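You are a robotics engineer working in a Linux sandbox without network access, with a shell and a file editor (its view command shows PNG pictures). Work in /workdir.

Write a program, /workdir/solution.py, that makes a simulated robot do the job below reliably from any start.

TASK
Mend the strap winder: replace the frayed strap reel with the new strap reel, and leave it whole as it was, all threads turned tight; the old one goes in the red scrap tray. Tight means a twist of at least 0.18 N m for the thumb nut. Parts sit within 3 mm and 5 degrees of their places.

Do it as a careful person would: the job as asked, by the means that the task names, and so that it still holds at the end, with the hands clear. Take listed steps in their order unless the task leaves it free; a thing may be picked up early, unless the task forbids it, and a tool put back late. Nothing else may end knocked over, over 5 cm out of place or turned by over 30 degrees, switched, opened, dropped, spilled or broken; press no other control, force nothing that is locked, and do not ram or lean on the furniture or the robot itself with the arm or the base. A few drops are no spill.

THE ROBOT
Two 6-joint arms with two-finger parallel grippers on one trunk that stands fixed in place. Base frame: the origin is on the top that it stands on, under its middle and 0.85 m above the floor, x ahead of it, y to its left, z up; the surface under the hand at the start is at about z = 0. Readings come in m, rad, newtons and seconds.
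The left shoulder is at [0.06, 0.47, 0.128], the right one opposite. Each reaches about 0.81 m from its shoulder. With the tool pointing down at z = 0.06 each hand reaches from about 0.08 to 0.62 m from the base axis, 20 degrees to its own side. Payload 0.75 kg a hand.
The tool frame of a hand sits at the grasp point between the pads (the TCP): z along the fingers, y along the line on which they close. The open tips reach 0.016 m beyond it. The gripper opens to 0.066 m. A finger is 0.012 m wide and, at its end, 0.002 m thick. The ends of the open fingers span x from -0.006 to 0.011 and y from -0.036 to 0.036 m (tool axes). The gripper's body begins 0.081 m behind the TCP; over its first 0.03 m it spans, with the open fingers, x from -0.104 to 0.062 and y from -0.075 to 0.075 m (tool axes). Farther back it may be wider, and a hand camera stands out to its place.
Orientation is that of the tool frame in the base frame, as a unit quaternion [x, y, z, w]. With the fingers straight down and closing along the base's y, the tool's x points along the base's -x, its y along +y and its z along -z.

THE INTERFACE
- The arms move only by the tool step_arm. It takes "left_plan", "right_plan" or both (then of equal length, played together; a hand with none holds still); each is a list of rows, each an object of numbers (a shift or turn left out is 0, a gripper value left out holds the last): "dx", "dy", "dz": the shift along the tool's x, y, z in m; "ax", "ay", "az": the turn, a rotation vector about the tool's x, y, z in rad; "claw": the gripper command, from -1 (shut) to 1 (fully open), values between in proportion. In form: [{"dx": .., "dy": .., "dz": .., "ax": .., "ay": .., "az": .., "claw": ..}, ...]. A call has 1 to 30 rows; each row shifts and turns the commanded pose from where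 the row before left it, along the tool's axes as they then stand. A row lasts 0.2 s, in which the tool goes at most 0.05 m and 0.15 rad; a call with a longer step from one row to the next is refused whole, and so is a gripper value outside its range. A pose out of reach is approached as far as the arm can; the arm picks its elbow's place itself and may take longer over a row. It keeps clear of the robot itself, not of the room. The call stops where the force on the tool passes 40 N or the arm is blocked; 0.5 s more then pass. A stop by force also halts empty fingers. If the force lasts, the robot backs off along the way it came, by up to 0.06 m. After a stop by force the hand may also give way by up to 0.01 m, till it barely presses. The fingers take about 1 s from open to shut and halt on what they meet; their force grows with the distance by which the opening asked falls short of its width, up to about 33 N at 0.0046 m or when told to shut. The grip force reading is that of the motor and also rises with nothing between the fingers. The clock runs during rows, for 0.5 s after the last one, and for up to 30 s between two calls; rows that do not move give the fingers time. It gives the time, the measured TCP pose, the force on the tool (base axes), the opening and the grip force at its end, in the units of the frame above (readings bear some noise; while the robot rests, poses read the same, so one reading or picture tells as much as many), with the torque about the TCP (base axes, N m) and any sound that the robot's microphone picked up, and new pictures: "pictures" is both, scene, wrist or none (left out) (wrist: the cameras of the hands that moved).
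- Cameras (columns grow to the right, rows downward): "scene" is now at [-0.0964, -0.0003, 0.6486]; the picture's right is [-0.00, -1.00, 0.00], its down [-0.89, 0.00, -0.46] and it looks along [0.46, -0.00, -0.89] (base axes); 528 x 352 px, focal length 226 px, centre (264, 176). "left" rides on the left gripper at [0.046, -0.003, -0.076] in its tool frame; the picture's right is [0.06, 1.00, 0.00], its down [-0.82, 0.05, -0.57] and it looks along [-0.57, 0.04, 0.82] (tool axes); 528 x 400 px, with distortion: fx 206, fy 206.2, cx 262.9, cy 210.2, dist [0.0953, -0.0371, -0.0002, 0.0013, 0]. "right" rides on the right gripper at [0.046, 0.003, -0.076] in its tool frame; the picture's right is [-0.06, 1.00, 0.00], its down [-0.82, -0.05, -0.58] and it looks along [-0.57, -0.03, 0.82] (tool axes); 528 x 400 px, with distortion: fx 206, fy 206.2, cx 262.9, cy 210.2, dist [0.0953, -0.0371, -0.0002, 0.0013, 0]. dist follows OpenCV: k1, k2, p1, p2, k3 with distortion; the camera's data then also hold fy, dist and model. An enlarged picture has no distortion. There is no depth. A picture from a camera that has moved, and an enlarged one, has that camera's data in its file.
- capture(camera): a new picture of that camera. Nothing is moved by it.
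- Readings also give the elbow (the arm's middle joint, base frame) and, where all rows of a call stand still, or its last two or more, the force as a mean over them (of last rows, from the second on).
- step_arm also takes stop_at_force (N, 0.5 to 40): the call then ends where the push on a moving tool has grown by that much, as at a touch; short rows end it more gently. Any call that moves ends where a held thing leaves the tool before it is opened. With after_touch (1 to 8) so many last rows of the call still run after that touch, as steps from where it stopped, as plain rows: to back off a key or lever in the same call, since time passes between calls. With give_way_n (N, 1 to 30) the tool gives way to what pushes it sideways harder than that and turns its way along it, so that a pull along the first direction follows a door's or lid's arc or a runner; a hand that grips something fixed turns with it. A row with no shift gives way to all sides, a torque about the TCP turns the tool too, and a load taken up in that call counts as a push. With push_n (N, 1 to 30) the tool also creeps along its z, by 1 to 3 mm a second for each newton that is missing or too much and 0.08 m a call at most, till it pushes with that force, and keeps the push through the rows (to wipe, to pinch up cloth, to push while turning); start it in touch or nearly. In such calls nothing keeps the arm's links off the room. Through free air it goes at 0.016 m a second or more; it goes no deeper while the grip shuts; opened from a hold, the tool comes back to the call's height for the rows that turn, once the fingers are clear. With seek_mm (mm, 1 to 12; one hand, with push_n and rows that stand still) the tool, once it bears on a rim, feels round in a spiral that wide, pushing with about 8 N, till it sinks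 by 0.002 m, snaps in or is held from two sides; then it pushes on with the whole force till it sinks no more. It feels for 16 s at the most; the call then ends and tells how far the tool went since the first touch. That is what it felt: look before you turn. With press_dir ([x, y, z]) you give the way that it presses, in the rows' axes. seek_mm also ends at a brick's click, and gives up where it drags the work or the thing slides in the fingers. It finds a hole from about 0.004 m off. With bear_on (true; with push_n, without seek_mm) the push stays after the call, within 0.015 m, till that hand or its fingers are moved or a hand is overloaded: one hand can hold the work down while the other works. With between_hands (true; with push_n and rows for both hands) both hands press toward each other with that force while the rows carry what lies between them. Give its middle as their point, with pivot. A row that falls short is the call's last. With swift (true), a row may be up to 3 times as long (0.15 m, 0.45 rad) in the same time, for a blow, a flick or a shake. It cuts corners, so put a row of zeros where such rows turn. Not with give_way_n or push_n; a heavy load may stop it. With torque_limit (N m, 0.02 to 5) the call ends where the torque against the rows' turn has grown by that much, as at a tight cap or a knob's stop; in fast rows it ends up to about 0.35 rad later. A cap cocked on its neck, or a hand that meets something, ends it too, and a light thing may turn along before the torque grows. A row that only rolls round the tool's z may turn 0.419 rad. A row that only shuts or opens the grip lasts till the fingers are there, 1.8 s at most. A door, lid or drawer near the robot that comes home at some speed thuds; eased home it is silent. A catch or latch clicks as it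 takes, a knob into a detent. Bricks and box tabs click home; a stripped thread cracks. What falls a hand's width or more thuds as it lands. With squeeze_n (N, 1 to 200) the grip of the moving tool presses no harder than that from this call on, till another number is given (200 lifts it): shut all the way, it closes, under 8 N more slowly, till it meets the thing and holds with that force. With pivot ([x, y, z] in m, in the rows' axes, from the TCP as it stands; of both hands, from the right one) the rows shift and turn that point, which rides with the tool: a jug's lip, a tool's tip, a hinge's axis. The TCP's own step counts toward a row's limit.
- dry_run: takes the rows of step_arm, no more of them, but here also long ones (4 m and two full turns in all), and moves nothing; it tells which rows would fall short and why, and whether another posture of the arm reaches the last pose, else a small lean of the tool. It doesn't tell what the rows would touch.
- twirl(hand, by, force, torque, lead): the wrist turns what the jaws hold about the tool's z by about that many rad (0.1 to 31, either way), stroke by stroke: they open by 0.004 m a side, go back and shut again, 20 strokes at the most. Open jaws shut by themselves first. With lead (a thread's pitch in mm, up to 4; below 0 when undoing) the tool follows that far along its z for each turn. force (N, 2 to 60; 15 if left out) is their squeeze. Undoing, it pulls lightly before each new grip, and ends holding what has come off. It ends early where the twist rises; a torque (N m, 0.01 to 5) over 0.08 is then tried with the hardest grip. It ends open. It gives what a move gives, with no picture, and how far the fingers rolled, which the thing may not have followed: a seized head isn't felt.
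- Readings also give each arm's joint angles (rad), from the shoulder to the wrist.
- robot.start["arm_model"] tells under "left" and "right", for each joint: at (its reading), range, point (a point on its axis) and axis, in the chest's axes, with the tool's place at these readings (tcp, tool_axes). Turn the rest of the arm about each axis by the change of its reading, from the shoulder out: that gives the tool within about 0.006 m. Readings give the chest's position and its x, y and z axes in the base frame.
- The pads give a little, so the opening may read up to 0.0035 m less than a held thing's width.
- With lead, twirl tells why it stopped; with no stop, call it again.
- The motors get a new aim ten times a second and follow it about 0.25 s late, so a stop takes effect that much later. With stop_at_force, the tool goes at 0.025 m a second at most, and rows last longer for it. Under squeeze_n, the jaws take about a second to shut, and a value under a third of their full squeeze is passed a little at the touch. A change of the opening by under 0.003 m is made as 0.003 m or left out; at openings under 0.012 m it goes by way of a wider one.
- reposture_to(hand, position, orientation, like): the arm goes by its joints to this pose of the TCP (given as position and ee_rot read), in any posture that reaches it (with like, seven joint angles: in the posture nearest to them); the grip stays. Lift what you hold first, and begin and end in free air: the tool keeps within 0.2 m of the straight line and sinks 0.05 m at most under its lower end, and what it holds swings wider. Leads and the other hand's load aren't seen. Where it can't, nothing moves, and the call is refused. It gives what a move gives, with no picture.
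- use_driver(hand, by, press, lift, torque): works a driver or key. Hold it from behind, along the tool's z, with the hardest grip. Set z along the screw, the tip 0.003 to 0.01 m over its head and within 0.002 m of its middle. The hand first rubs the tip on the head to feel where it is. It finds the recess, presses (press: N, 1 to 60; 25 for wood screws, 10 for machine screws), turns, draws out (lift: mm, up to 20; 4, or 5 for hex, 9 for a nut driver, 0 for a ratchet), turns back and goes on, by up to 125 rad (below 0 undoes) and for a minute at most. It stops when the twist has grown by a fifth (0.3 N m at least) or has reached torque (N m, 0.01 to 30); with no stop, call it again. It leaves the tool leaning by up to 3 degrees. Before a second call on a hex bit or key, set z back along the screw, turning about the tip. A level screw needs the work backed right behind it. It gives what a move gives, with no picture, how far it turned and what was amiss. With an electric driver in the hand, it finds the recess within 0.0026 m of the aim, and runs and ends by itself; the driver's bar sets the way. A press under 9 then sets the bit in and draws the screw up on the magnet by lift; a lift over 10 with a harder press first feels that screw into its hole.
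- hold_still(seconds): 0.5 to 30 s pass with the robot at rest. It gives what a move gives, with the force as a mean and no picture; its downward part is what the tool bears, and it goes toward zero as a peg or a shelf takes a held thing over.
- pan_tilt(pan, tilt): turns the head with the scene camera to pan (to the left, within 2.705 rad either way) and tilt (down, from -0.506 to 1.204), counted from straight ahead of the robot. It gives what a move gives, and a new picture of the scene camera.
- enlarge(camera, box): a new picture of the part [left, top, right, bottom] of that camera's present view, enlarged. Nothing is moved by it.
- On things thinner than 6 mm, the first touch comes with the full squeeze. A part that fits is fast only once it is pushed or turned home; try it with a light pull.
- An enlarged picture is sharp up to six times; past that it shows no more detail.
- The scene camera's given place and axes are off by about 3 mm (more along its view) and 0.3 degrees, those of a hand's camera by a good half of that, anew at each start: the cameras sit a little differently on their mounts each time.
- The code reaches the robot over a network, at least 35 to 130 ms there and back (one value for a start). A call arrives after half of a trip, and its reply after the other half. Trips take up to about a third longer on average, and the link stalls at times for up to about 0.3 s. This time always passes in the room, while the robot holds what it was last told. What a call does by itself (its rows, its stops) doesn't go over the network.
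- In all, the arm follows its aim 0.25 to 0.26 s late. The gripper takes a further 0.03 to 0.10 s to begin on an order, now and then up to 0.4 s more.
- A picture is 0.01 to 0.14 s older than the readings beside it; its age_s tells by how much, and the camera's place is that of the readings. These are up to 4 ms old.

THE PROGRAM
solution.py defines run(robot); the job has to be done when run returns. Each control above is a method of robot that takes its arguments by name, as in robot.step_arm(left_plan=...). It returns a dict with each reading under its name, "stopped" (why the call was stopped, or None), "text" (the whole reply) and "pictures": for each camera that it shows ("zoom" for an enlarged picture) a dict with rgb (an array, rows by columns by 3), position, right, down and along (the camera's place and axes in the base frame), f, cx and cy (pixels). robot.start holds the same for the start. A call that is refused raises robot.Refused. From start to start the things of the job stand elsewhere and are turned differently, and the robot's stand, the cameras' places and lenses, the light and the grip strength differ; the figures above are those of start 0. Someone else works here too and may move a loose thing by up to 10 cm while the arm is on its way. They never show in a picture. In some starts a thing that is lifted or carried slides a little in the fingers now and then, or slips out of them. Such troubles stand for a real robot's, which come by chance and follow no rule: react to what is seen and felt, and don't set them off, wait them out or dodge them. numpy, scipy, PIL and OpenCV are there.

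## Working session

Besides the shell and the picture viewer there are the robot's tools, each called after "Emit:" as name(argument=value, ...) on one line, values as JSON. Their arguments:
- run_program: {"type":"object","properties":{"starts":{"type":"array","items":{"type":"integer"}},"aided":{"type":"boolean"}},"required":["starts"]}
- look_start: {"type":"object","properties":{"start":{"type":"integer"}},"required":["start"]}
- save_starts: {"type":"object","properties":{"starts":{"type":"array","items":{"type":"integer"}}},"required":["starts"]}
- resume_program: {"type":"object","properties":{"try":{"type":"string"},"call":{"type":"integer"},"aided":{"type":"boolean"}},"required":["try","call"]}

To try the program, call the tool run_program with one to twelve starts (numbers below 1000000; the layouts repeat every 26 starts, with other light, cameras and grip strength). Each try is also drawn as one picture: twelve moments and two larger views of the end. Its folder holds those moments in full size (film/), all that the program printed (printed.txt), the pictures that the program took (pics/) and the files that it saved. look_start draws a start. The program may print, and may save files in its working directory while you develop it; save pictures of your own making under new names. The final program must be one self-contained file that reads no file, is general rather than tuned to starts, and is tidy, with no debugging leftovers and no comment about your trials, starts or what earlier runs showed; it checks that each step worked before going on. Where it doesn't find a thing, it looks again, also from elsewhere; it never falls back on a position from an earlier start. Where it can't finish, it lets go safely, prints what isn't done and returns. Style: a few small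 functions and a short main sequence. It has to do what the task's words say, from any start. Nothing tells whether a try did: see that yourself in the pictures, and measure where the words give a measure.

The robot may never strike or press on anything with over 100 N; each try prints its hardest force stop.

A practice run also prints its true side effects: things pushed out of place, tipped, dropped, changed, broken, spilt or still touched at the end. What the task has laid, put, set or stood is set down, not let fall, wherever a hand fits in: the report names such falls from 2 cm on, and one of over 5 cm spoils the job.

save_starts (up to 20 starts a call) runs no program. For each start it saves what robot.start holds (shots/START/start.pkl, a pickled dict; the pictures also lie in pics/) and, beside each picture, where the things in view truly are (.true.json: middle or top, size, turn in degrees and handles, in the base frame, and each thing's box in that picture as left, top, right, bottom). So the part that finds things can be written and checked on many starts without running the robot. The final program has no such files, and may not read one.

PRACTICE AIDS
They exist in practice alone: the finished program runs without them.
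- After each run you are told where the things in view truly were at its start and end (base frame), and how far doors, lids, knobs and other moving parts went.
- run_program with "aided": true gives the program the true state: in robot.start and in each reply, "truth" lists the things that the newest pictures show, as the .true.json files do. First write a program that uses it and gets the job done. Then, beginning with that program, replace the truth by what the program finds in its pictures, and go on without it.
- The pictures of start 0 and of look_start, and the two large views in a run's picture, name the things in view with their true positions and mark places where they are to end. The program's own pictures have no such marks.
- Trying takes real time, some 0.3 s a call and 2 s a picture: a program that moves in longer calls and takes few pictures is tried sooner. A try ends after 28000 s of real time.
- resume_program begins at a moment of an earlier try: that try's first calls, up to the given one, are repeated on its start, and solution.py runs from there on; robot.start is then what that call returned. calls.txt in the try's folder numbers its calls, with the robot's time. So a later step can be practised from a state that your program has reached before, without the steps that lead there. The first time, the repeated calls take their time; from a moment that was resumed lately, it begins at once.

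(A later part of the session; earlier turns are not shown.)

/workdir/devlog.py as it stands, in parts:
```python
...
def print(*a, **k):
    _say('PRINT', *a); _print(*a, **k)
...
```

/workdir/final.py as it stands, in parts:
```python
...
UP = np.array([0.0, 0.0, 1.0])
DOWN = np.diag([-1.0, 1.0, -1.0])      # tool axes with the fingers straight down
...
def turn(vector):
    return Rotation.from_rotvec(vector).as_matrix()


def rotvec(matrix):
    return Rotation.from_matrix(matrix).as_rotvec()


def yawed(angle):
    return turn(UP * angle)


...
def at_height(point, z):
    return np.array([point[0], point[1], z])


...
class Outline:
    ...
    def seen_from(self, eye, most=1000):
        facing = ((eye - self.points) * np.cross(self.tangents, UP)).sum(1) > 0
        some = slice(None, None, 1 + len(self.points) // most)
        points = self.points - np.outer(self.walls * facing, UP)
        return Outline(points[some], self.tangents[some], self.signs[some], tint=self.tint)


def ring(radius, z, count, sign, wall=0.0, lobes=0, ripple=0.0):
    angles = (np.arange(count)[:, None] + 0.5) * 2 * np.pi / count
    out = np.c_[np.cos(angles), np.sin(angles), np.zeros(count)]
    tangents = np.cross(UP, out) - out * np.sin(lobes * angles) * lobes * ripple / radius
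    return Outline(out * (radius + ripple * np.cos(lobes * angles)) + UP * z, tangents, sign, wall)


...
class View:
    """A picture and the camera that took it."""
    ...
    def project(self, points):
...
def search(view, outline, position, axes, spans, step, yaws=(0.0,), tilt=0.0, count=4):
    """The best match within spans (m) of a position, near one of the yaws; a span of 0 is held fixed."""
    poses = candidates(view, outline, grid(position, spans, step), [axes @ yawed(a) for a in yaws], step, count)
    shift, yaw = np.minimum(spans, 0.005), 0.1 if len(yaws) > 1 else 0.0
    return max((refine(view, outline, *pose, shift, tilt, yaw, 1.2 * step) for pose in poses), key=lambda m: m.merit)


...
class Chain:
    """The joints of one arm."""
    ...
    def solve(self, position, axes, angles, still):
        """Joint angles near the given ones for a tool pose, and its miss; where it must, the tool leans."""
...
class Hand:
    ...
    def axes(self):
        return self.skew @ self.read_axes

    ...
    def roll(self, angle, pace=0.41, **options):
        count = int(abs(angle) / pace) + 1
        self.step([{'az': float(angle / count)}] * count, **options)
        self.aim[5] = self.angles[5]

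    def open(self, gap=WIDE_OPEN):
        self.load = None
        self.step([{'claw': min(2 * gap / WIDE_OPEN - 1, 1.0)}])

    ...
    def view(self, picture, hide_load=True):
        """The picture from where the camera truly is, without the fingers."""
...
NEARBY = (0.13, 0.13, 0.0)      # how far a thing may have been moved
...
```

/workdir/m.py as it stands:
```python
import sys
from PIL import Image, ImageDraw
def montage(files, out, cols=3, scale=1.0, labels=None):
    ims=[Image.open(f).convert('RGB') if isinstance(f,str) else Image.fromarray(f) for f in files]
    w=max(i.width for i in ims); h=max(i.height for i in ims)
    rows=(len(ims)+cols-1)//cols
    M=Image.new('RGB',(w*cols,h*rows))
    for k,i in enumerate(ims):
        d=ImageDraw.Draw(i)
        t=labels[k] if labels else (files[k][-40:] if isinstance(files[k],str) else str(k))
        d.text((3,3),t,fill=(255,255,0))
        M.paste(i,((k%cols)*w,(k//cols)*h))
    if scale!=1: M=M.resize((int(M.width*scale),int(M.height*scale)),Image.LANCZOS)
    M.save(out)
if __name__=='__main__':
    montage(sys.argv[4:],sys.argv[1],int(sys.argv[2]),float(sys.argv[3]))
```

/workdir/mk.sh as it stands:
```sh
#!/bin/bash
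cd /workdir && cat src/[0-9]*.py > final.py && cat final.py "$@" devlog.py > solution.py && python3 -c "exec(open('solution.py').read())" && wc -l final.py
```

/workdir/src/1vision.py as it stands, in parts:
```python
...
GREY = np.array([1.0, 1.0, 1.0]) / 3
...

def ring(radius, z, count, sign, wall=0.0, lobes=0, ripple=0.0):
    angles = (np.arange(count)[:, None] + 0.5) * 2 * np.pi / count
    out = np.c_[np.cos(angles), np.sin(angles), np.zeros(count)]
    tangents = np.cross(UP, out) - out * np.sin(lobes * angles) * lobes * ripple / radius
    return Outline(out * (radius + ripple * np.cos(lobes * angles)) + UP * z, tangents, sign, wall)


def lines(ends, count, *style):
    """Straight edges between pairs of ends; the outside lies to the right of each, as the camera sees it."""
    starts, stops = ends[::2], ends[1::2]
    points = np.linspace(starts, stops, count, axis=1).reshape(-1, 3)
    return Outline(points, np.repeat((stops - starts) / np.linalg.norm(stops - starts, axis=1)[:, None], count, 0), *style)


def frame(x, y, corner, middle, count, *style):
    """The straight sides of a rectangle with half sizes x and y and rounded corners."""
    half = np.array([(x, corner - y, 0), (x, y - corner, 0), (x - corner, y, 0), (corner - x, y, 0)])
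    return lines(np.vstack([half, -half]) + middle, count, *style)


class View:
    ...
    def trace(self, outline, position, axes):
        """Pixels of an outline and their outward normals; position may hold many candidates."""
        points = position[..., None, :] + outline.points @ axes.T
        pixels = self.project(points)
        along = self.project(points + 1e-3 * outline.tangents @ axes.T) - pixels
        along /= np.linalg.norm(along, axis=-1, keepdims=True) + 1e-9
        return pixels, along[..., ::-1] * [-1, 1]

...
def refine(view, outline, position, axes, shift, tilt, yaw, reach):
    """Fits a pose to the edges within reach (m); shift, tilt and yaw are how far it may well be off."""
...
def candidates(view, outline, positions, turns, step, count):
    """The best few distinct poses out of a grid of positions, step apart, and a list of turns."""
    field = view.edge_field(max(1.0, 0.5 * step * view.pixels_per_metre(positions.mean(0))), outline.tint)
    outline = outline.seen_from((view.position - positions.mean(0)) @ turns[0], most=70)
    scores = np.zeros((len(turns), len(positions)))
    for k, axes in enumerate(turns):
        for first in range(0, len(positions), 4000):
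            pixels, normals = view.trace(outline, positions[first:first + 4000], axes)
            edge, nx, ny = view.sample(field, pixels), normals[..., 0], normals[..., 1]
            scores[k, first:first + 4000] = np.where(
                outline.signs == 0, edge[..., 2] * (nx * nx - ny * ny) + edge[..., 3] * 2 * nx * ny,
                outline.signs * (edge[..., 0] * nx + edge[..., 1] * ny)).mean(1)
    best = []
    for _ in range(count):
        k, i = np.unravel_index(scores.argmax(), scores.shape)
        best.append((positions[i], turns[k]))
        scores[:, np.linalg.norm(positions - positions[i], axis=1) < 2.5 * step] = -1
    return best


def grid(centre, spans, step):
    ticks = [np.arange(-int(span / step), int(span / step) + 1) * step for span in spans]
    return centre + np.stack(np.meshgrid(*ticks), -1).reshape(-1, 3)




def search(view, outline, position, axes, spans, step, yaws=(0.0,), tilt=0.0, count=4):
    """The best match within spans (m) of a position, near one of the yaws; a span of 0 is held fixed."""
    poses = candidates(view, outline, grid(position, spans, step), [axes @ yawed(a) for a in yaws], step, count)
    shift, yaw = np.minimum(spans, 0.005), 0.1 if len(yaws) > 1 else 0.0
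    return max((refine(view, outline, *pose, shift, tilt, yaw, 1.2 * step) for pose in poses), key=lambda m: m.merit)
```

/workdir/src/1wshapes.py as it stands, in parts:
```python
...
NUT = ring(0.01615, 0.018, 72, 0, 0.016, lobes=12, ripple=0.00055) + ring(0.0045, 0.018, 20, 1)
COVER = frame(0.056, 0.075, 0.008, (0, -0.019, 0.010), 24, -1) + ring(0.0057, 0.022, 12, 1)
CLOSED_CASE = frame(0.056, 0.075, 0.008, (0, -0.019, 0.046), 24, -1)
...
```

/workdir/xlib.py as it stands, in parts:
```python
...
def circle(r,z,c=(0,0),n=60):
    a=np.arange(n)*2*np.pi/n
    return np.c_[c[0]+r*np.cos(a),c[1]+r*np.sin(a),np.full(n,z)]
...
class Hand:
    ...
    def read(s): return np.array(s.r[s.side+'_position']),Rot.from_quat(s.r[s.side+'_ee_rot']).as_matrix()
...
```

Emit:
resume_program(try="021_start37", call=242, aided=true)

```text
start 37: the program ran to its end; ended at 569 s after 193 calls; force stops 0; side effects: none; picture: runs/022_start37/film.png
truly, at the start (base frame, m): new strap reel middle [0.352, -0.299, 0.027], turned -165.0 degrees; winder cover middle [0.363, -0.03, 0.056], turned -90.0 degrees; thumb nut middle [0.363, -0.011, 0.076], turned -90.0 degrees; red scrap tray top [0.395, 0.17, 0.013], turned -90.0 degrees; stain spray trigger middle [0.503, 0.153, 0.183], turned to -0.0 degrees (shut 0.0, open 18.0); winder case middle [0.363, -0.03, 0.045], turned -90.0 degrees; scrap tray middle [0.395, 0.17, 0.02], turned -90.0 degrees; winder board middle [0.333, -0.03, 0.012], turned -90.0 degrees; stain spray middle [0.535, 0.158, 0.118], turned -170.0 degrees; soap flaker crank middle [0.293, -0.43, 0.098], turned to 0.0 degrees (shut 0.0, open 360.0); sprayer pump handle middle [0.63, 0.02, 0.241], slid to 0.0 (shut 0.0, open 0.09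); sprayer trigger button middle [0.63, -0.038, 0.21], slid to -0.0 (shut 0.0, open 0.004); rechargeable battery middle [0.498, -0.22, 0.025], turned -90.0 degrees; rechargeable battery middle [0.498, -0.16, 0.025], turned -90.0 degrees; rechargeable battery middle [0.51, -0.19, 0.025], turned -90.0 degrees; pressure sprayer middle [0.63, 0.013, 0.105], turned 90.0 degrees
truly, at the end (base frame, m): new strap reel middle [0.364, -0.012, 0.031], turned 112.0 degrees; winder cover middle [0.363, -0.03, 0.056], turned -90.0 degrees; thumb nut middle [0.306, -0.197, 0.018], turned -73.0 degrees; frayed strap reel middle [0.395, 0.17, 0.031], turned -90.0 degrees; red scrap tray top [0.395, 0.17, 0.013], turned -90.0 degrees; winder case middle [0.363, -0.031, 0.045], turned -90.0 degrees; winder board middle [0.333, -0.03, 0.012], turned -90.0 degrees; rechargeable battery middle [0.498, -0.22, 0.025], turned -90.0 degrees; rechargeable battery middle [0.498, -0.16, 0.025], turned -90.0 degrees; rechargeable battery middle [0.51, -0.19, 0.025], turned -90.0 degrees; soap flaker crank middle [0.293, -0.43, 0.098], turned to 0.0 degrees (shut 0.0, open 360.0); grater drum middle [0.38, -0.43, 0.135], turned to 0.0 degrees (shut 0.0, open 360.0); rechargeable battery middle [0.51, -0.13, 0.025], turned -90.0 degrees; flake drawer middle [0.371, -0.43, 0.027], slid to 0.0 (shut 0.0, open 0.08); scrubbing brush middle [0.27, 0.57, 0.019], turned -70.0 degrees; strap winder leaflet middle [0.474, 0.478, 0.133], turned -90.0 degrees
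truly, parts that move: stain spray trigger turns from 0 (shut) to 18 (open) degrees: -0 at the start, -0 to -0 on the way, -0 at the end; soap flaker crank turns from 0 (shut) to 360 (open) degrees: 0 at the start, 0 to 0 on the way, 0 at the end; sprayer pump handle slides from 0 (shut) to 90 (open) mm: 0 at the start, 0 to 0 on the way, 0 at the end; sprayer trigger button slides from 0 (shut) to 4 (open) mm: -0 at the start, -0 to -0 on the way, -0 at the end; flake drawer slides from 0 (shut) to 80 (open) mm: 0 at the start, 0 to 0 on the way, 0 at the end; charger lid turns from 0 (shut) to 100 (open) degrees: -0 at the start, -0 to -0 on the way, -0 at the end; grater drum turns from 0 (shut) to 360 (open) degrees: 0 at the start, 0 to 0 on the way, 0 at the end; fourth charger contact slides from 0 (shut) to 4 (open) mm: -0 at the start, -0 to -0 on the way, -0 at the end
```

```bash
cd /workdir && grep RES runs/022_start37/trace.txt | sed "s/'name': 'thumb nut', //; s/  */ /g" | cut -c1-150; python3 - <<'E'
import pickle
from m import montage
S=pickle.load(open('runs/022_start37/shots.pkl','rb'))
Z=[s for s in S if 'zoom' in s[0]]
montage([s[2] for s in Z],'v/a.png',4,0.7,labels=[f"{s[0]} t{s[1]['tilt']}" for s in Z])
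E
```

```text
 230 371.5 RES 0 {'centre': [0.31, -0.278, 0.018], 'size': [0.034, 0.034, 0.018], 'yaw': -97.0, 'tilt': 180, 'foot_top_z': [0.009, 0.027]}
 239 381.0 RES gap 0.0323
 247 391.6 RES 1 {'centre': [0.303, -0.204, 0.018], 'size': [0.034, 0.034, 0.018], 'yaw': -107.0, 'tilt': 180, 'foot_top_z': [0.009, 0.027]}
 256 398.1 RES gap 0.0319
 264 408.1 RES 2 {'centre': [0.304, -0.196, 0.018], 'size': [0.034, 0.034, 0.018], 'yaw': -101.0, 'tilt': 180, 'foot_top_z': [0.009, 0.027]}
 273 414.6 RES gap 0.0319
 281 425.1 RES 3 {'centre': [0.3, -0.196, 0.018], 'size': [0.034, 0.034, 0.018], 'yaw': -108.0, 'tilt': 180, 'foot_top_z': [0.009, 0.027]}
 291 432.6 RES gap 0.0323
 299 443.2 RES 4 {'centre': [0.305, -0.197, 0.018], 'size': [0.034, 0.034, 0.018], 'yaw': -101.0, 'tilt': 180, 'foot_top_z': [0.009, 0.027]}
 308 449.5 RES gap 0.0319
 316 461.9 RES 5 {'centre': [0.186, -0.199, 0.014], 'size': [0.034, 0.034, 0.018], 'yaw': -96.0, 'tilt': 162, 'foot_top_z': [-0.001, 0.028]}
 325 469.2 RES gap 0.0323
 333 483.4 RES 6 {'centre': [0.253, -0.201, 0.026], 'size': [0.034, 0.034, 0.018], 'yaw': -86.0, 'tilt': 90, 'foot_top_z': [0.004, 0.048]}
 342 490.1 RES gap 0.0319
 350 500.5 RES 7 {'centre': [0.275, -0.197, 0.018], 'size': [0.034, 0.034, 0.018], 'yaw': -73.0, 'tilt': 0, 'foot_top_z': [0.009, 0.027]}
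 359 507.2 RES gap 0.0319
 367 517.4 RES 8 {'centre': [0.302, -0.196, 0.018], 'size': [0.034, 0.034, 0.018], 'yaw': -74.0, 'tilt': 0, 'foot_top_z': [0.009, 0.027]}
 376 523.9 RES gap 0.0319
 384 535.0 RES 9 {'centre': [0.303, -0.199, 0.018], 'size': [0.034, 0.034, 0.018], 'yaw': -74.0, 'tilt': 0, 'foot_top_z': [0.009, 0.027]}
 393 541.3 RES gap 0.0319
 401 551.5 RES 10 {'centre': [0.304, -0.197, 0.018], 'size': [0.034, 0.034, 0.018], 'yaw': -74.0, 'tilt': 0, 'foot_top_z': [0.009, 0.027]}
 411 559.0 RES gap 0.0319
 419 569.2 RES 11 {'centre': [0.306, -0.197, 0.018], 'size': [0.034, 0.034, 0.018], 'yaw': -73.0, 'tilt': 0, 'foot_top_z': [0.009, 0.027]}
```

View /workdir/v/a.png

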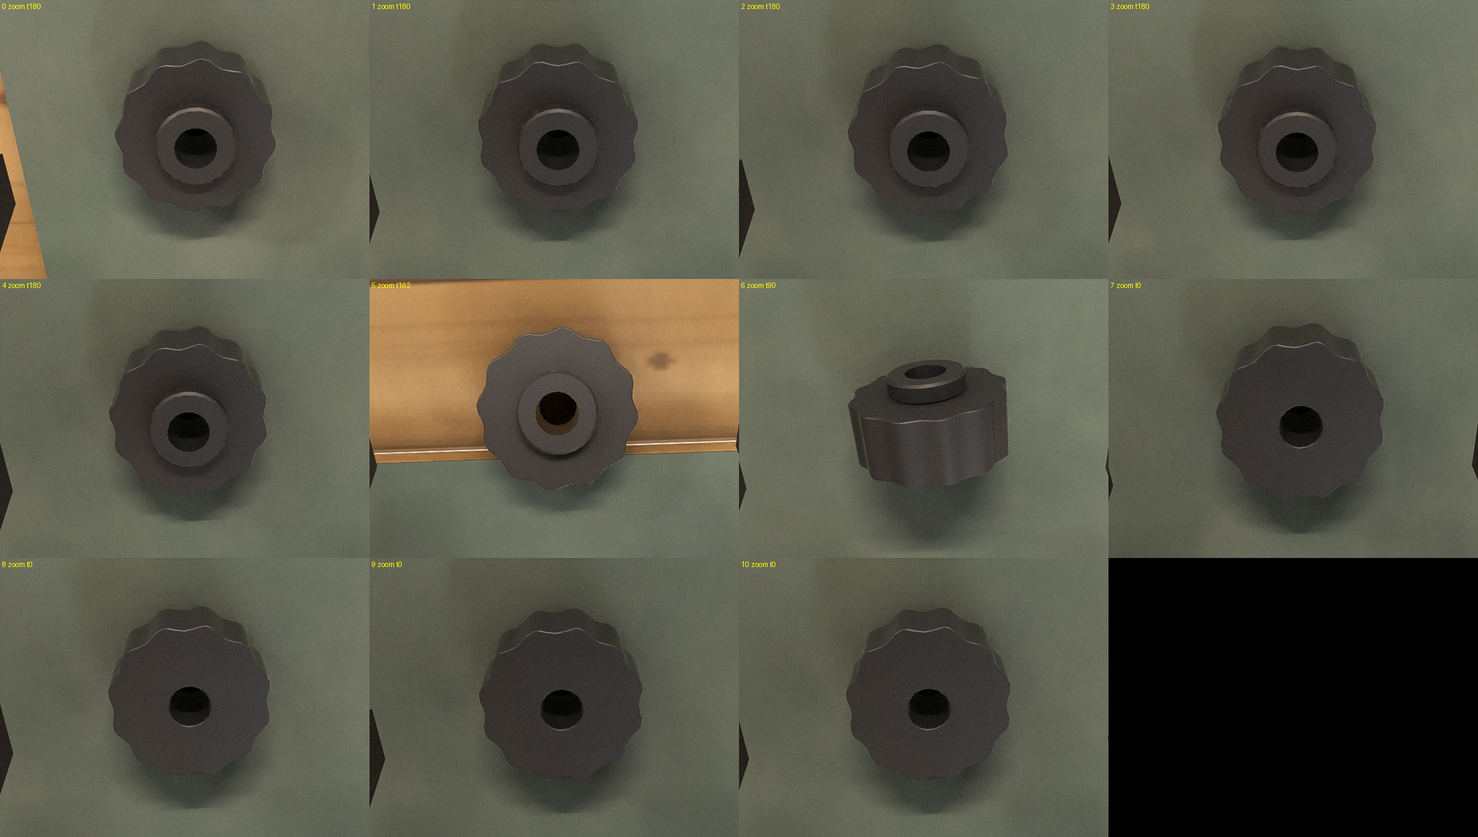

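```bash
cd /workdir && cat > t21.py <<'E'
import pickle,sys,time
exec(open('final.py').read())
np.set_printoptions(precision=1,suppress=True,linewidth=200)
def mkview(s):
    v=View.__new__(View); v.rgb=s[2].astype(np.float32); v.position,v.axes,v.focal,v.centre,v.dist,v.clear=s[3:9]; v.smooth=gaussian_filter(v.rgb,(.7,.7,0)); return v
S=pickle.load(open('runs/022_start37/shots.pkl','rb'))
def draw(v,o,m):
    im=(255*(v.rgb/255)**.7).astype(np.uint8).copy(); o=o.seen_from((v.position-m.position)@m.axes)
    for u in v.project(m.position+o.points@m.axes.T):
        cv2.circle(im,(int(round(u[0]*16)),int(round(u[1]*16))),14,(255,0,255),-1,cv2.LINE_AA,4)
    return im
if __name__=='__main__':
  ims=[]
  for s in S:
    if 'zoom' in s[0] and s[1]['tilt']==180:
        v=mkview(s); p=at_height(np.array(s[1]['centre'])+[.003,-.002,0],.009)
        for h in (.014,.015,.016):
          for rc in (.0075,.008,.0085):
            o=ring(0.01615,h,72,0,h,lobes=12,ripple=.00055)+ring(.0045,.018,20,1)+ring(rc,.018,28,0)
            m=search(v,o,p,np.eye(3),[.008]*3,.002,np.radians([0,-10,10]),tilt=0.0)
            print(s[0],h,rc,round(m.quality,2),m.position*1000)
            if h==.015 and rc==.008: ims.append(draw(v,o,m))
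        if len(ims)==2: break
  from m import montage
  montage(ims,'v/a.png',2,labels=['']*9)
E
python3 t21.py
```

```text
0 zoom 0.014 0.0075 0.92 [ 311.9 -278.3    7.7]
0 zoom 0.014 0.008 0.98 [ 311.9 -278.3    7.4]
0 zoom 0.014 0.0085 0.95 [ 312.  -278.4    7.3]
0 zoom 0.015 0.0075 0.92 [ 312.2 -278.3    6.4]
0 zoom 0.015 0.008 0.98 [ 312.2 -278.3    6.3]
0 zoom 0.015 0.0085 0.96 [ 312.3 -278.4    6. ]
0 zoom 0.016 0.0075 0.86 [ 312.5 -278.4    5.1]
0 zoom 0.016 0.008 0.98 [ 312.5 -278.4    5. ]
0 zoom 0.016 0.0085 0.98 [ 312.7 -278.4    4.6]
1 zoom 0.014 0.0075 0.91 [ 304.5 -205.5    8.3]
1 zoom 0.014 0.008 0.96 [ 304.5 -205.5    7.8]
1 zoom 0.014 0.0085 0.92 [ 304.6 -205.5    7.7]
1 zoom 0.015 0.0075 0.9 [ 304.7 -205.5    7.1]
1 zoom 0.015 0.008 0.96 [ 304.8 -205.5    6.9]
1 zoom 0.015 0.0085 0.97 [ 304.9 -205.5    6.4]
1 zoom 0.016 0.0075 0.81 [ 305.1 -205.5    5.7]
1 zoom 0.016 0.008 0.97 [ 305.1 -205.5    5.7]
1 zoom 0.016 0.0085 0.98 [ 305.3 -205.5    5.1]
```

View /workdir/v/a.png

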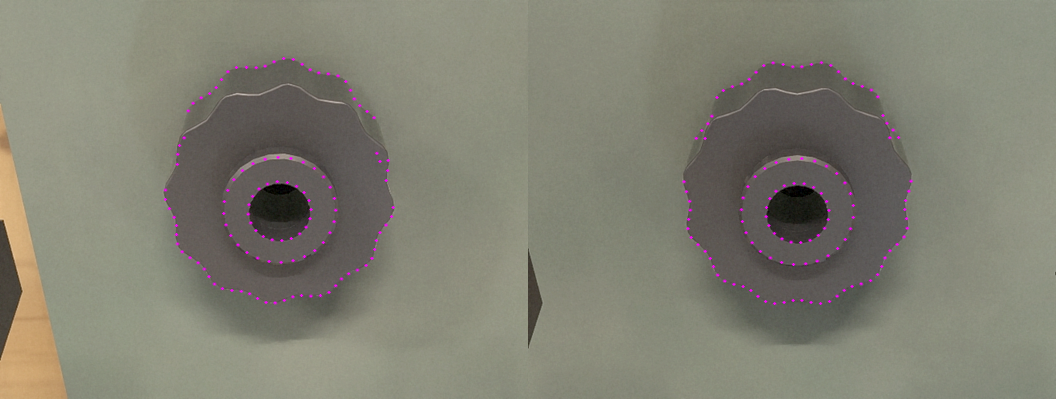

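```bash
cd /workdir && cp -r src src_021 && python3 - <<'E'
p='src/1vision.py'; s=open(p).read()
s=s.replace('''def ring(radius''','''class Body:
    """A convex body; its outline is the hull of its corners as the eye sees them."""

    tint = GREY

    def __init__(self, points):
        self.points = points

    def seen_from(self, eye, most=None):
        rays = (self.points - eye) @ Rotation.align_vectors([-eye], [UP])[0].as_matrix()
        hull = self.points[cv2.convexHull(np.float32(rays[:, :2] / rays[:, 2:]), returnPoints=False).ravel()]
        return lines(np.stack([hull, np.roll(hull, -1, 0)], 1).reshape(-1, 3), 4, 0)


def ring(radius''',1)
s=s.replace('''    outline = outline.seen_from((view.position - positions.mean(0)) @ turns[0], most=70)
    scores = np.zeros((len(turns), len(positions)))
    for k, axes in enumerate(turns):
        for first in range(0, len(positions), 4000):
            pixels, normals = view.trace(outline, positions[first:first + 4000], axes)
''','''    scores = np.zeros((len(turns), len(positions)))
    for k, axes in enumerate(turns):
        seen = outline.seen_from((view.position - positions.mean(0)) @ axes, most=70)
        for first in range(0, len(positions), 4000):
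            pixels, normals = view.trace(seen, positions[first:first + 4000], axes)
''')
s=s.replace('''                outline.signs == 0, edge[..., 2]''','''                seen.signs == 0, edge[..., 2]''').replace('''                outline.signs * (edge[..., 0]''','''                seen.signs * (edge[..., 0]''')
a=s.index("\n\n\n\ndef search")
s=s[:a]+'''

def search(view, outline, position, axes, spans, step, yaws=(0.0,), tilt=0.0, count=4):
    """The best match within spans (m) of a position and tilt (rad) of the axes, near one of the yaws."""
    leans = [lean for lean in grid(np.zeros(3), (tilt, tilt, 0.0), 0.2) if np.linalg.norm(lean) <= tilt]
    turns = [turn(lean) @ axes @ yawed(yaw) for lean in leans for yaw in yaws]
    poses = candidates(view, outline, grid(position, spans, step), turns, step, count)
    spread = np.minimum(spans, 0.005), min(tilt, 0.1), 0.1 if len(yaws) > 1 else 0.0
    return max((refine(view, outline, *pose, *spread, 1.2 * step) for pose in poses), key=lambda match: match.merit)
'''
open(p,'w').write(s)
p='src/1wshapes.py'; s=open(p).read()
s=s.replace('''COVER = frame(0.056, 0.075, 0.008, (0, -0.019, 0.010), 24, -1) + ring(0.0057, 0.022, 12, 1)''','''OVERTURNED_NUT = (ring(0.01615, 0.015, 72, 0, 0.015, lobes=12, ripple=0.00055) + ring(0.0045, 0.018, 20, 1)
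                  + ring(0.008, 0.018, 28, 0))
LYING_NUT = Body(np.vstack([ring(0.0164, z, 16, 0).points[:, ::-1] + UP * 0.016 for z in (-0.0075, 0.0075)]))
COVER = frame(0.056, 0.075, 0.008, (0, -0.019, 0.010), 24, -1) + ring(0.0057, 0.022, 12, 1)''')
open(p,'w').write(s)
E
./mk.sh; cat > t22.py <<'E'
from t21 import *
from m import montage
ims=[];lab=[]
for s in S:
    if 'zoom' in s[0]: continue
    v=mkview(s); p=at_height(np.array(s[1]['centre'])+[.003,-.002,0],.009); kind=s[0].split()[1]
    spans,step,tilt={'low':([.008]*3,.0025,.02),'high':((.035,.035,.011),.0025,.02),'scene':(NEARBY,.004,0)}[kind]
    out=[]; t0=time.time()
    for o,y in ((NUT,[0,-10,10]),(OVERTURNED_NUT,[0,-10,10]),(LYING_NUT,range(-90,90,15))):
        m=search(v,o,p,np.eye(3),spans,step,np.radians(y),tilt=tilt,count=8 if kind=='scene' else 4); out.append(f'{m.merit:.2f} {np.linalg.norm(m.position-p)*1000:3.0f} {np.degrees(np.arccos(m.axes[2,2])):2.0f}')
    if s[1]['tilt']==90: ims.append(draw(v,o,m)); out.append(str(np.degrees(rotvec(m.axes))))
    print(s[0].ljust(9),str(s[1]['tilt']).rjust(3),' | '.join(out),round(time.time()-t0,1))
montage(ims,'v/a.png',3,labels=['']*9)
E
python3 t22.py
```

```text
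999 final.py
0 scene   180 0.86   3  0 | 0.97   3  0 | 0.79   6  0 1.6
0 high    180 0.95   6  3 | 0.90   2  2 | 0.71   4  4 1.6
0 low     180 0.92   7  7 | 0.93   3  1 | 0.65   7  0 0.5
1 scene   180 0.83   3 nan | 0.97   3  0 | 0.76 163  0 1.5
1 high    180 0.90   8  5 | 0.92   2  1 | 0.67   9  0 1.7
1 low     180 0.89   7  8 | 0.97   2  1 | 0.67   3  7 0.5
2 scene   180 0.86   3  0 | 0.96   3  0 | 0.74   6  0 1.6
2 high    180 0.88   9  6 | 0.88   2  1 | 0.67  17  2 1.7
2 low     180 0.93   7  8 | 0.96   2  0 | 0.72   5  6 0.5
3 scene   180 0.86   3  0 | 0.99   3  0 | 0.76   5  0 1.5
3 high    180 0.87   8  5 | 0.87   2  1 | 0.65   8  3 1.7
3 low     180 0.89   6  8 | 0.91   2  1 | 0.68  10  3 0.5
4 scene   180 0.85   3 nan | 0.99   3  0 | 0.75   5  0 1.6
4 high    180 0.93   7  5 | 0.95   1  0 | 0.68  18  3 1.7
4 low     180 0.93   7  8 | 0.93   2  0 | 0.69   6  2 0.5
5 scene   162 0.77   3  0 | 0.72   2  0 | 0.75   6  0 1.6
5 high    162 0.96   7  8 | 0.84   5  8 | 0.71  36  5 1.7
5 low     162 0.78   8 14 | 0.82   5 15 | 0.58   9  2 0.5
6 scene    90 0.72  20  0 | 0.58  12  0 | 0.96   4  0 | [ 0.  -0.   4.6] 1.6
6 high     90 0.55  16  8 | 0.49   9 14 | 0.93   3  3 | [-0.  -2.7  2.4] 1.7
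6 low      90 0.53  19  1 | 0.52   6  7 | 0.89   3  2 | [-0.  -2.4  2.3] 0.5
7 scene     0 0.97   2  0 | 0.62   4  0 | 0.74  17  0 1.5
7 high      0 0.97   2  1 | 0.70   4  1 | 0.72  15  2 1.7
7 low       0 0.98   2  0 | 0.70   3  3 | 0.58   5  1 0.5
8 scene     0 0.93   3  0 | 0.62   4  0 | 0.71   3  0 1.6
8 high      0 0.95   2  0 | 0.70   4  1 | 0.65  23  0 1.7
8 low       0 0.98   2  1 | 0.69   3  4 | 0.61   5  5 0.5
9 scene     0 0.91   3  0 | 0.64   4  0 | 0.72   5 nan 1.4
9 high      0 0.96   2  0 | 0.68   3  1 | 0.71  43 14 1.6
9 low       0 0.96   2  1 | 0.69   3  4 | 0.58   6  4 0.4
10 scene    0 0.91   3  0 | 0.65   5  0 | 0.68 170  0 1.6
10 high     0 0.97   1  1 | 0.71   4  2 | 0.67  26  6 1.7
10 low      0 0.97   2  0 | 0.69   2  4 | 0.60  14  3 0.5
11 scene    0 0.93   3  0 | 0.62   5  0 | 0.67   6  0 1.5/workdir/t22.py:10: RuntimeWarning: invalid value encountered in arccos
  m=search(v,o,p,np.eye(3),spans,step,np.radians(y),tilt=tilt,count=8 if kind=='scene' else 4); out.append(f'{m.merit:.2f} {np.linalg.norm(m.position-p)*1000:3.0f} {np.degrees(np.arccos(m.axes[2,2])):2.0f}')
```

View /workdir/v/a.png

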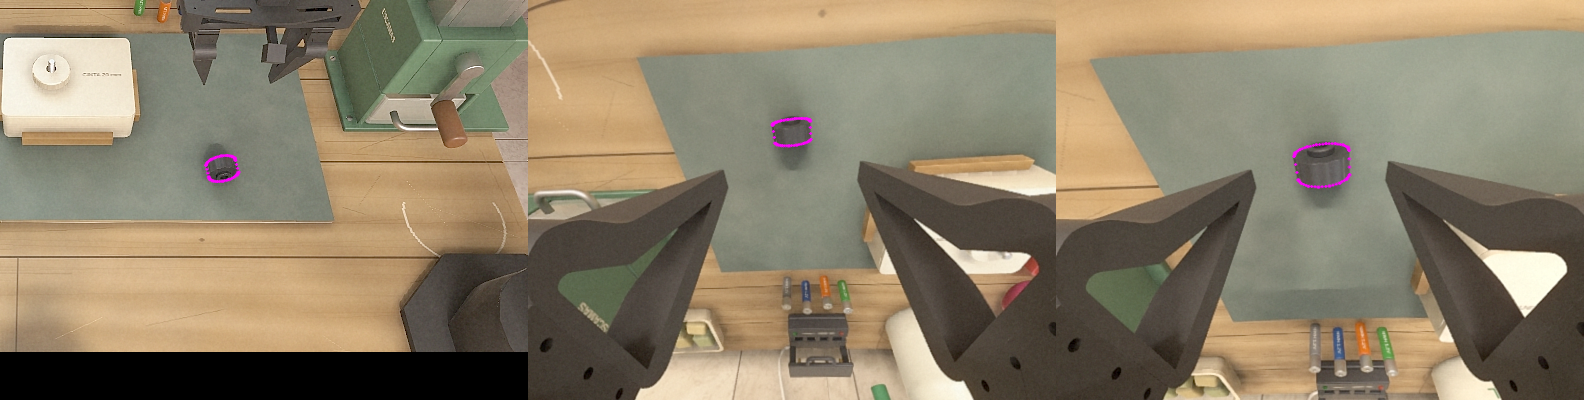

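```bash
cd /workdir && cat > t23.py <<'E'
import pickle
exec(open('final.py').read())
np.set_printoptions(precision=2,suppress=True,linewidth=200)
st=pickle.load(open('runs/021_start37/log.pkl','rb'))[0][0][2]
c=Chain(st,'right'); print(c.limits.T)
for S in ([.363,-.011],[.313,-.011],[.363,-.111],[.313,-.111]):
  for loc in ([-.04,-.2],[-.07,-.22]):
    p=np.r_[np.add(S,loc),.025]
    for yaw in (0,.35,None):
        y=np.arctan2(*(p-c.points[0])[1::-1]) if yaw is None else yaw
        out=[]
        q=c.rest
        q,_=c.solve(p,yawed(y)@DOWN,q,np.zeros(6)); q,_=c.solve(p,yawed(y)@DOWN,q,np.zeros(6))
        for a in (25,-55):
            ax=yawed(y)@turn([0,np.radians(a),0])@DOWN; qq=q
            for _ in range(3): qq,miss=c.solve(p,ax,qq,np.zeros(6))
            out.append(f'{qq} {miss*1000:.1f}')
        print(S,loc,round(y,2),*out)
E
python3 t23.py
```

```text
[[-3.05 -1.82  0.26 -3.05 -1.83 -3.05]
 [ 3.05  1.22  3.11  3.05  2.2   3.05]]
[0.363, -0.011] [-0.04, -0.2] 0 [0.64 0.45 1.71 0.26 1.35 0.53] 0.0 [ 1.2   0.26  2.39 -1.55  0.87  2.52] 0.0
[0.363, -0.011] [-0.04, -0.2] 0.35 [0.7  0.49 1.64 0.15 1.43 0.3 ] 0.0 [ 1.08  0.17  2.56 -2.11  0.69  2.7 ] 0.0
[0.363, -0.011] [-0.04, -0.2] 0.78 [ 0.78  0.5   1.61 -0.    1.46 -0.  ] 0.0 [ 0.78  0.12  2.65 -0.   -0.58 -0.  ] 0.0
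[0.363, -0.011] [-0.07, -0.22] 0 [0.64 0.35 1.87 0.27 1.28 0.52] 0.0 [ 1.29  0.2   2.49 -1.52  0.91  2.58] 0.0
[0.363, -0.011] [-0.07, -0.22] 0.35 [0.71 0.39 1.81 0.15 1.35 0.29] 0.0 [ 1.16  0.11  2.67 -2.07  0.74  2.75] 0.0
[0.363, -0.011] [-0.07, -0.22] 0.8 [ 0.8   0.41  1.78 -0.    1.39 -0.  ] 0.0 [ 0.8   0.05  2.77 -0.   -0.64 -0.  ] 0.0
[0.313, -0.011] [-0.04, -0.2] 0 [0.72 0.34 1.89 0.3  1.26 0.57] 0.0 [ 1.38  0.23  2.44 -1.42  0.95  2.56] 0.0
[0.313, -0.011] [-0.04, -0.2] 0.35 [0.78 0.39 1.82 0.18 1.34 0.35] 0.0 [ 1.29  0.13  2.62 -1.91  0.77  2.69] 0.0
[0.313, -0.011] [-0.04, -0.2] 0.88 [ 0.88  0.41  1.77 -0.    1.39 -0.  ] 0.0 [ 0.88  0.06  2.76 -0.   -0.64 -0.  ] 0.0
[0.313, -0.011] [-0.07, -0.22] 0 [0.73 0.25 2.04 0.31 1.2  0.57] 0.0 [ 1.49  0.19  2.52 -1.35  0.99  2.62] 0.0
[0.313, -0.011] [-0.07, -0.22] 0.35 [0.8  0.29 1.97 0.19 1.28 0.35] 0.0 [ 1.41  0.08  2.72 -1.82  0.83  2.73] 0.0
[0.313, -0.011] [-0.07, -0.22] 0.92 [ 0.92  0.32  1.93 -0.    1.33 -0.  ] 0.0 [ 0.92 -0.01  2.88 -0.   -0.69 -0.  ] 0.0
[0.363, -0.111] [-0.04, -0.2] 0 [0.43 0.31 1.94 0.18 1.3  0.34] 0.0 [ 1.01  0.09  2.71 -1.87  0.81  2.73] 0.0
[0.363, -0.111] [-0.04, -0.2] 0.35 [0.5  0.34 1.9  0.07 1.34 0.12] 0.0 [ 0.75  0.02  2.84 -2.62  0.7   2.96] 0.0
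[0.363, -0.111] [-0.04, -0.2] 0.54 [ 0.54  0.34  1.9  -0.    1.34 -0.  ] 0.0 [ 0.54  0.    2.86 -0.   -0.68 -0.  ] 0.0
[0.363, -0.111] [-0.07, -0.22] 0 [0.41 0.22 2.09 0.18 1.24 0.32] 0.0 [ 1.11  0.03  2.82 -1.81  0.85  2.79] 0.0
[0.363, -0.111] [-0.07, -0.22] 0.35 [0.49 0.24 2.05 0.06 1.28 0.11] 0.0 [ 0.81 -0.06  2.96 -2.58  0.75  2.98] 0.0
[0.363, -0.111] [-0.07, -0.22] 0.54 [ 0.54  0.25  2.05 -0.    1.28 -0.  ] 0.0 [ 0.54 -0.07  2.98 -0.   -0.73 -0.  ] 0.0
[0.313, -0.111] [-0.04, -0.2] 0 [0.49 0.2  2.12 0.21 1.22 0.38] 0.0 [ 1.27  0.05  2.78 -1.64  0.9   2.75] 0.0
[0.313, -0.111] [-0.04, -0.2] 0.35 [0.57 0.22 2.08 0.1  1.26 0.17] 0.0 [ 1.05 -0.05  2.94 -2.3   0.78  2.92] 0.0
[0.313, -0.111] [-0.04, -0.2] 0.64 [ 0.64  0.23  2.07 -0.    1.28 -0.  ] 0.0 [ 0.64 -0.08  3.   -0.   -0.73 -0.  ] 0.0
[0.313, -0.111] [-0.07, -0.22] 0 [0.48 0.11 2.26 0.21 1.18 0.36] 0.0 [ 1.43 -0.    2.87 -1.51  0.95  2.8 ] 0.0
[0.313, -0.111] [-0.07, -0.22] 0.35 [0.57 0.13 2.22 0.1  1.22 0.16] 0.0 [ 1.23 -0.12  3.04 -2.12  0.83  2.92] 0.0
[0.313, -0.111] [-0.07, -0.22] 0.65 [ 0.65  0.14  2.21 -0.    1.23 -0.  ] 0.0 [ 0.65 -0.21  3.11 -0.   -0.69 -0.  ] 0.6
```

```bash
cd /workdir && cat > t23.py <<'E'
import pickle
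exec(open('final.py').read())
np.set_printoptions(precision=2,suppress=True,linewidth=200)
st=pickle.load(open('runs/021_start37/log.pkl','rb'))[0][0][2]
c=Chain(st,'right')
for loc,yaw in (([-.13,-.18],-1.57),([-.11,-.2],-1.0),([-.09,-.2],-.8),([-.06,-.2],-.5),([-.0,-.2],-.3)):
  for S in ([.363,-.011],[.313,-.111]):
        p=np.r_[np.add(S,loc),.025]
        out=[]; q=c.rest
        for y in np.linspace(0,yaw,5): q,_=c.solve(p,yawed(y)@DOWN,q,np.zeros(6))
        for a in (25,0,-20,-40,-55):
            ax=yawed(y)@turn([0,np.radians(a),0])@DOWN
            for _ in range(3): q,miss=c.solve(p,ax,q,np.zeros(6))
            if a in(25,-55): out.append(f'{q} {miss*1000:.1f}')
        print(S,loc,round(y,2),*out)
E
python3 t23.py
```

```text
[0.363, -0.011] [-0.13, -0.18] -1.57 [ 0.84 -0.    2.41  0.64  0.49  1.87] 0.0 [ 1.2   0.69  1.54 -0.31  1.83  2.84] 0.0
[0.313, -0.111] [-0.13, -0.18] -1.57 [ 0.65 -0.34  2.76  0.69  0.56  1.66] 0.0 [ 1.23  0.43  2.05 -0.28  1.59  2.93] 0.0
[0.363, -0.011] [-0.11, -0.2] -1.0 [0.67 0.11 2.25 0.61 0.83 1.24] 0.0 [ 1.31  0.53  1.85 -0.65  1.54  2.61] 0.0
[0.313, -0.111] [-0.11, -0.2] -1.0 [ 0.44 -0.15  2.59  0.58  0.86  1.01] 0.0 [ 1.39  0.3   2.3  -0.61  1.39  2.77] 0.0
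[0.363, -0.011] [-0.09, -0.2] -0.8 [0.63 0.2  2.13 0.54 0.96 1.08] 0.0 [ 1.31  0.48  1.94 -0.79  1.41  2.54] 0.0
[0.313, -0.111] [-0.09, -0.2] -0.8 [ 0.42 -0.05  2.47  0.51  0.95  0.87] 0.0 [ 1.4   0.26  2.37 -0.76  1.3   2.72] 0.0
[0.363, -0.011] [-0.06, -0.2] -0.5 [0.6  0.32 1.93 0.43 1.14 0.87] 0.0 [ 1.28  0.4   2.1  -1.03  1.21  2.47] 0.0
[0.313, -0.111] [-0.06, -0.2] -0.5 [0.42 0.08 2.29 0.39 1.08 0.67] 0.0 [ 1.37  0.19  2.51 -1.04  1.14  2.68] 0.0
[0.363, -0.011] [-0.0, -0.2] -0.3 [0.55 0.49 1.63 0.33 1.33 0.71] 0.0 [ 1.13  0.38  2.14 -1.29  1.    2.4 ] 0.0
[0.313, -0.111] [-0.0, -0.2] -0.3 [0.38 0.26 2.03 0.29 1.22 0.53] 0.0 [ 1.13  0.16  2.56 -1.41  0.96  2.63] 0.0
```

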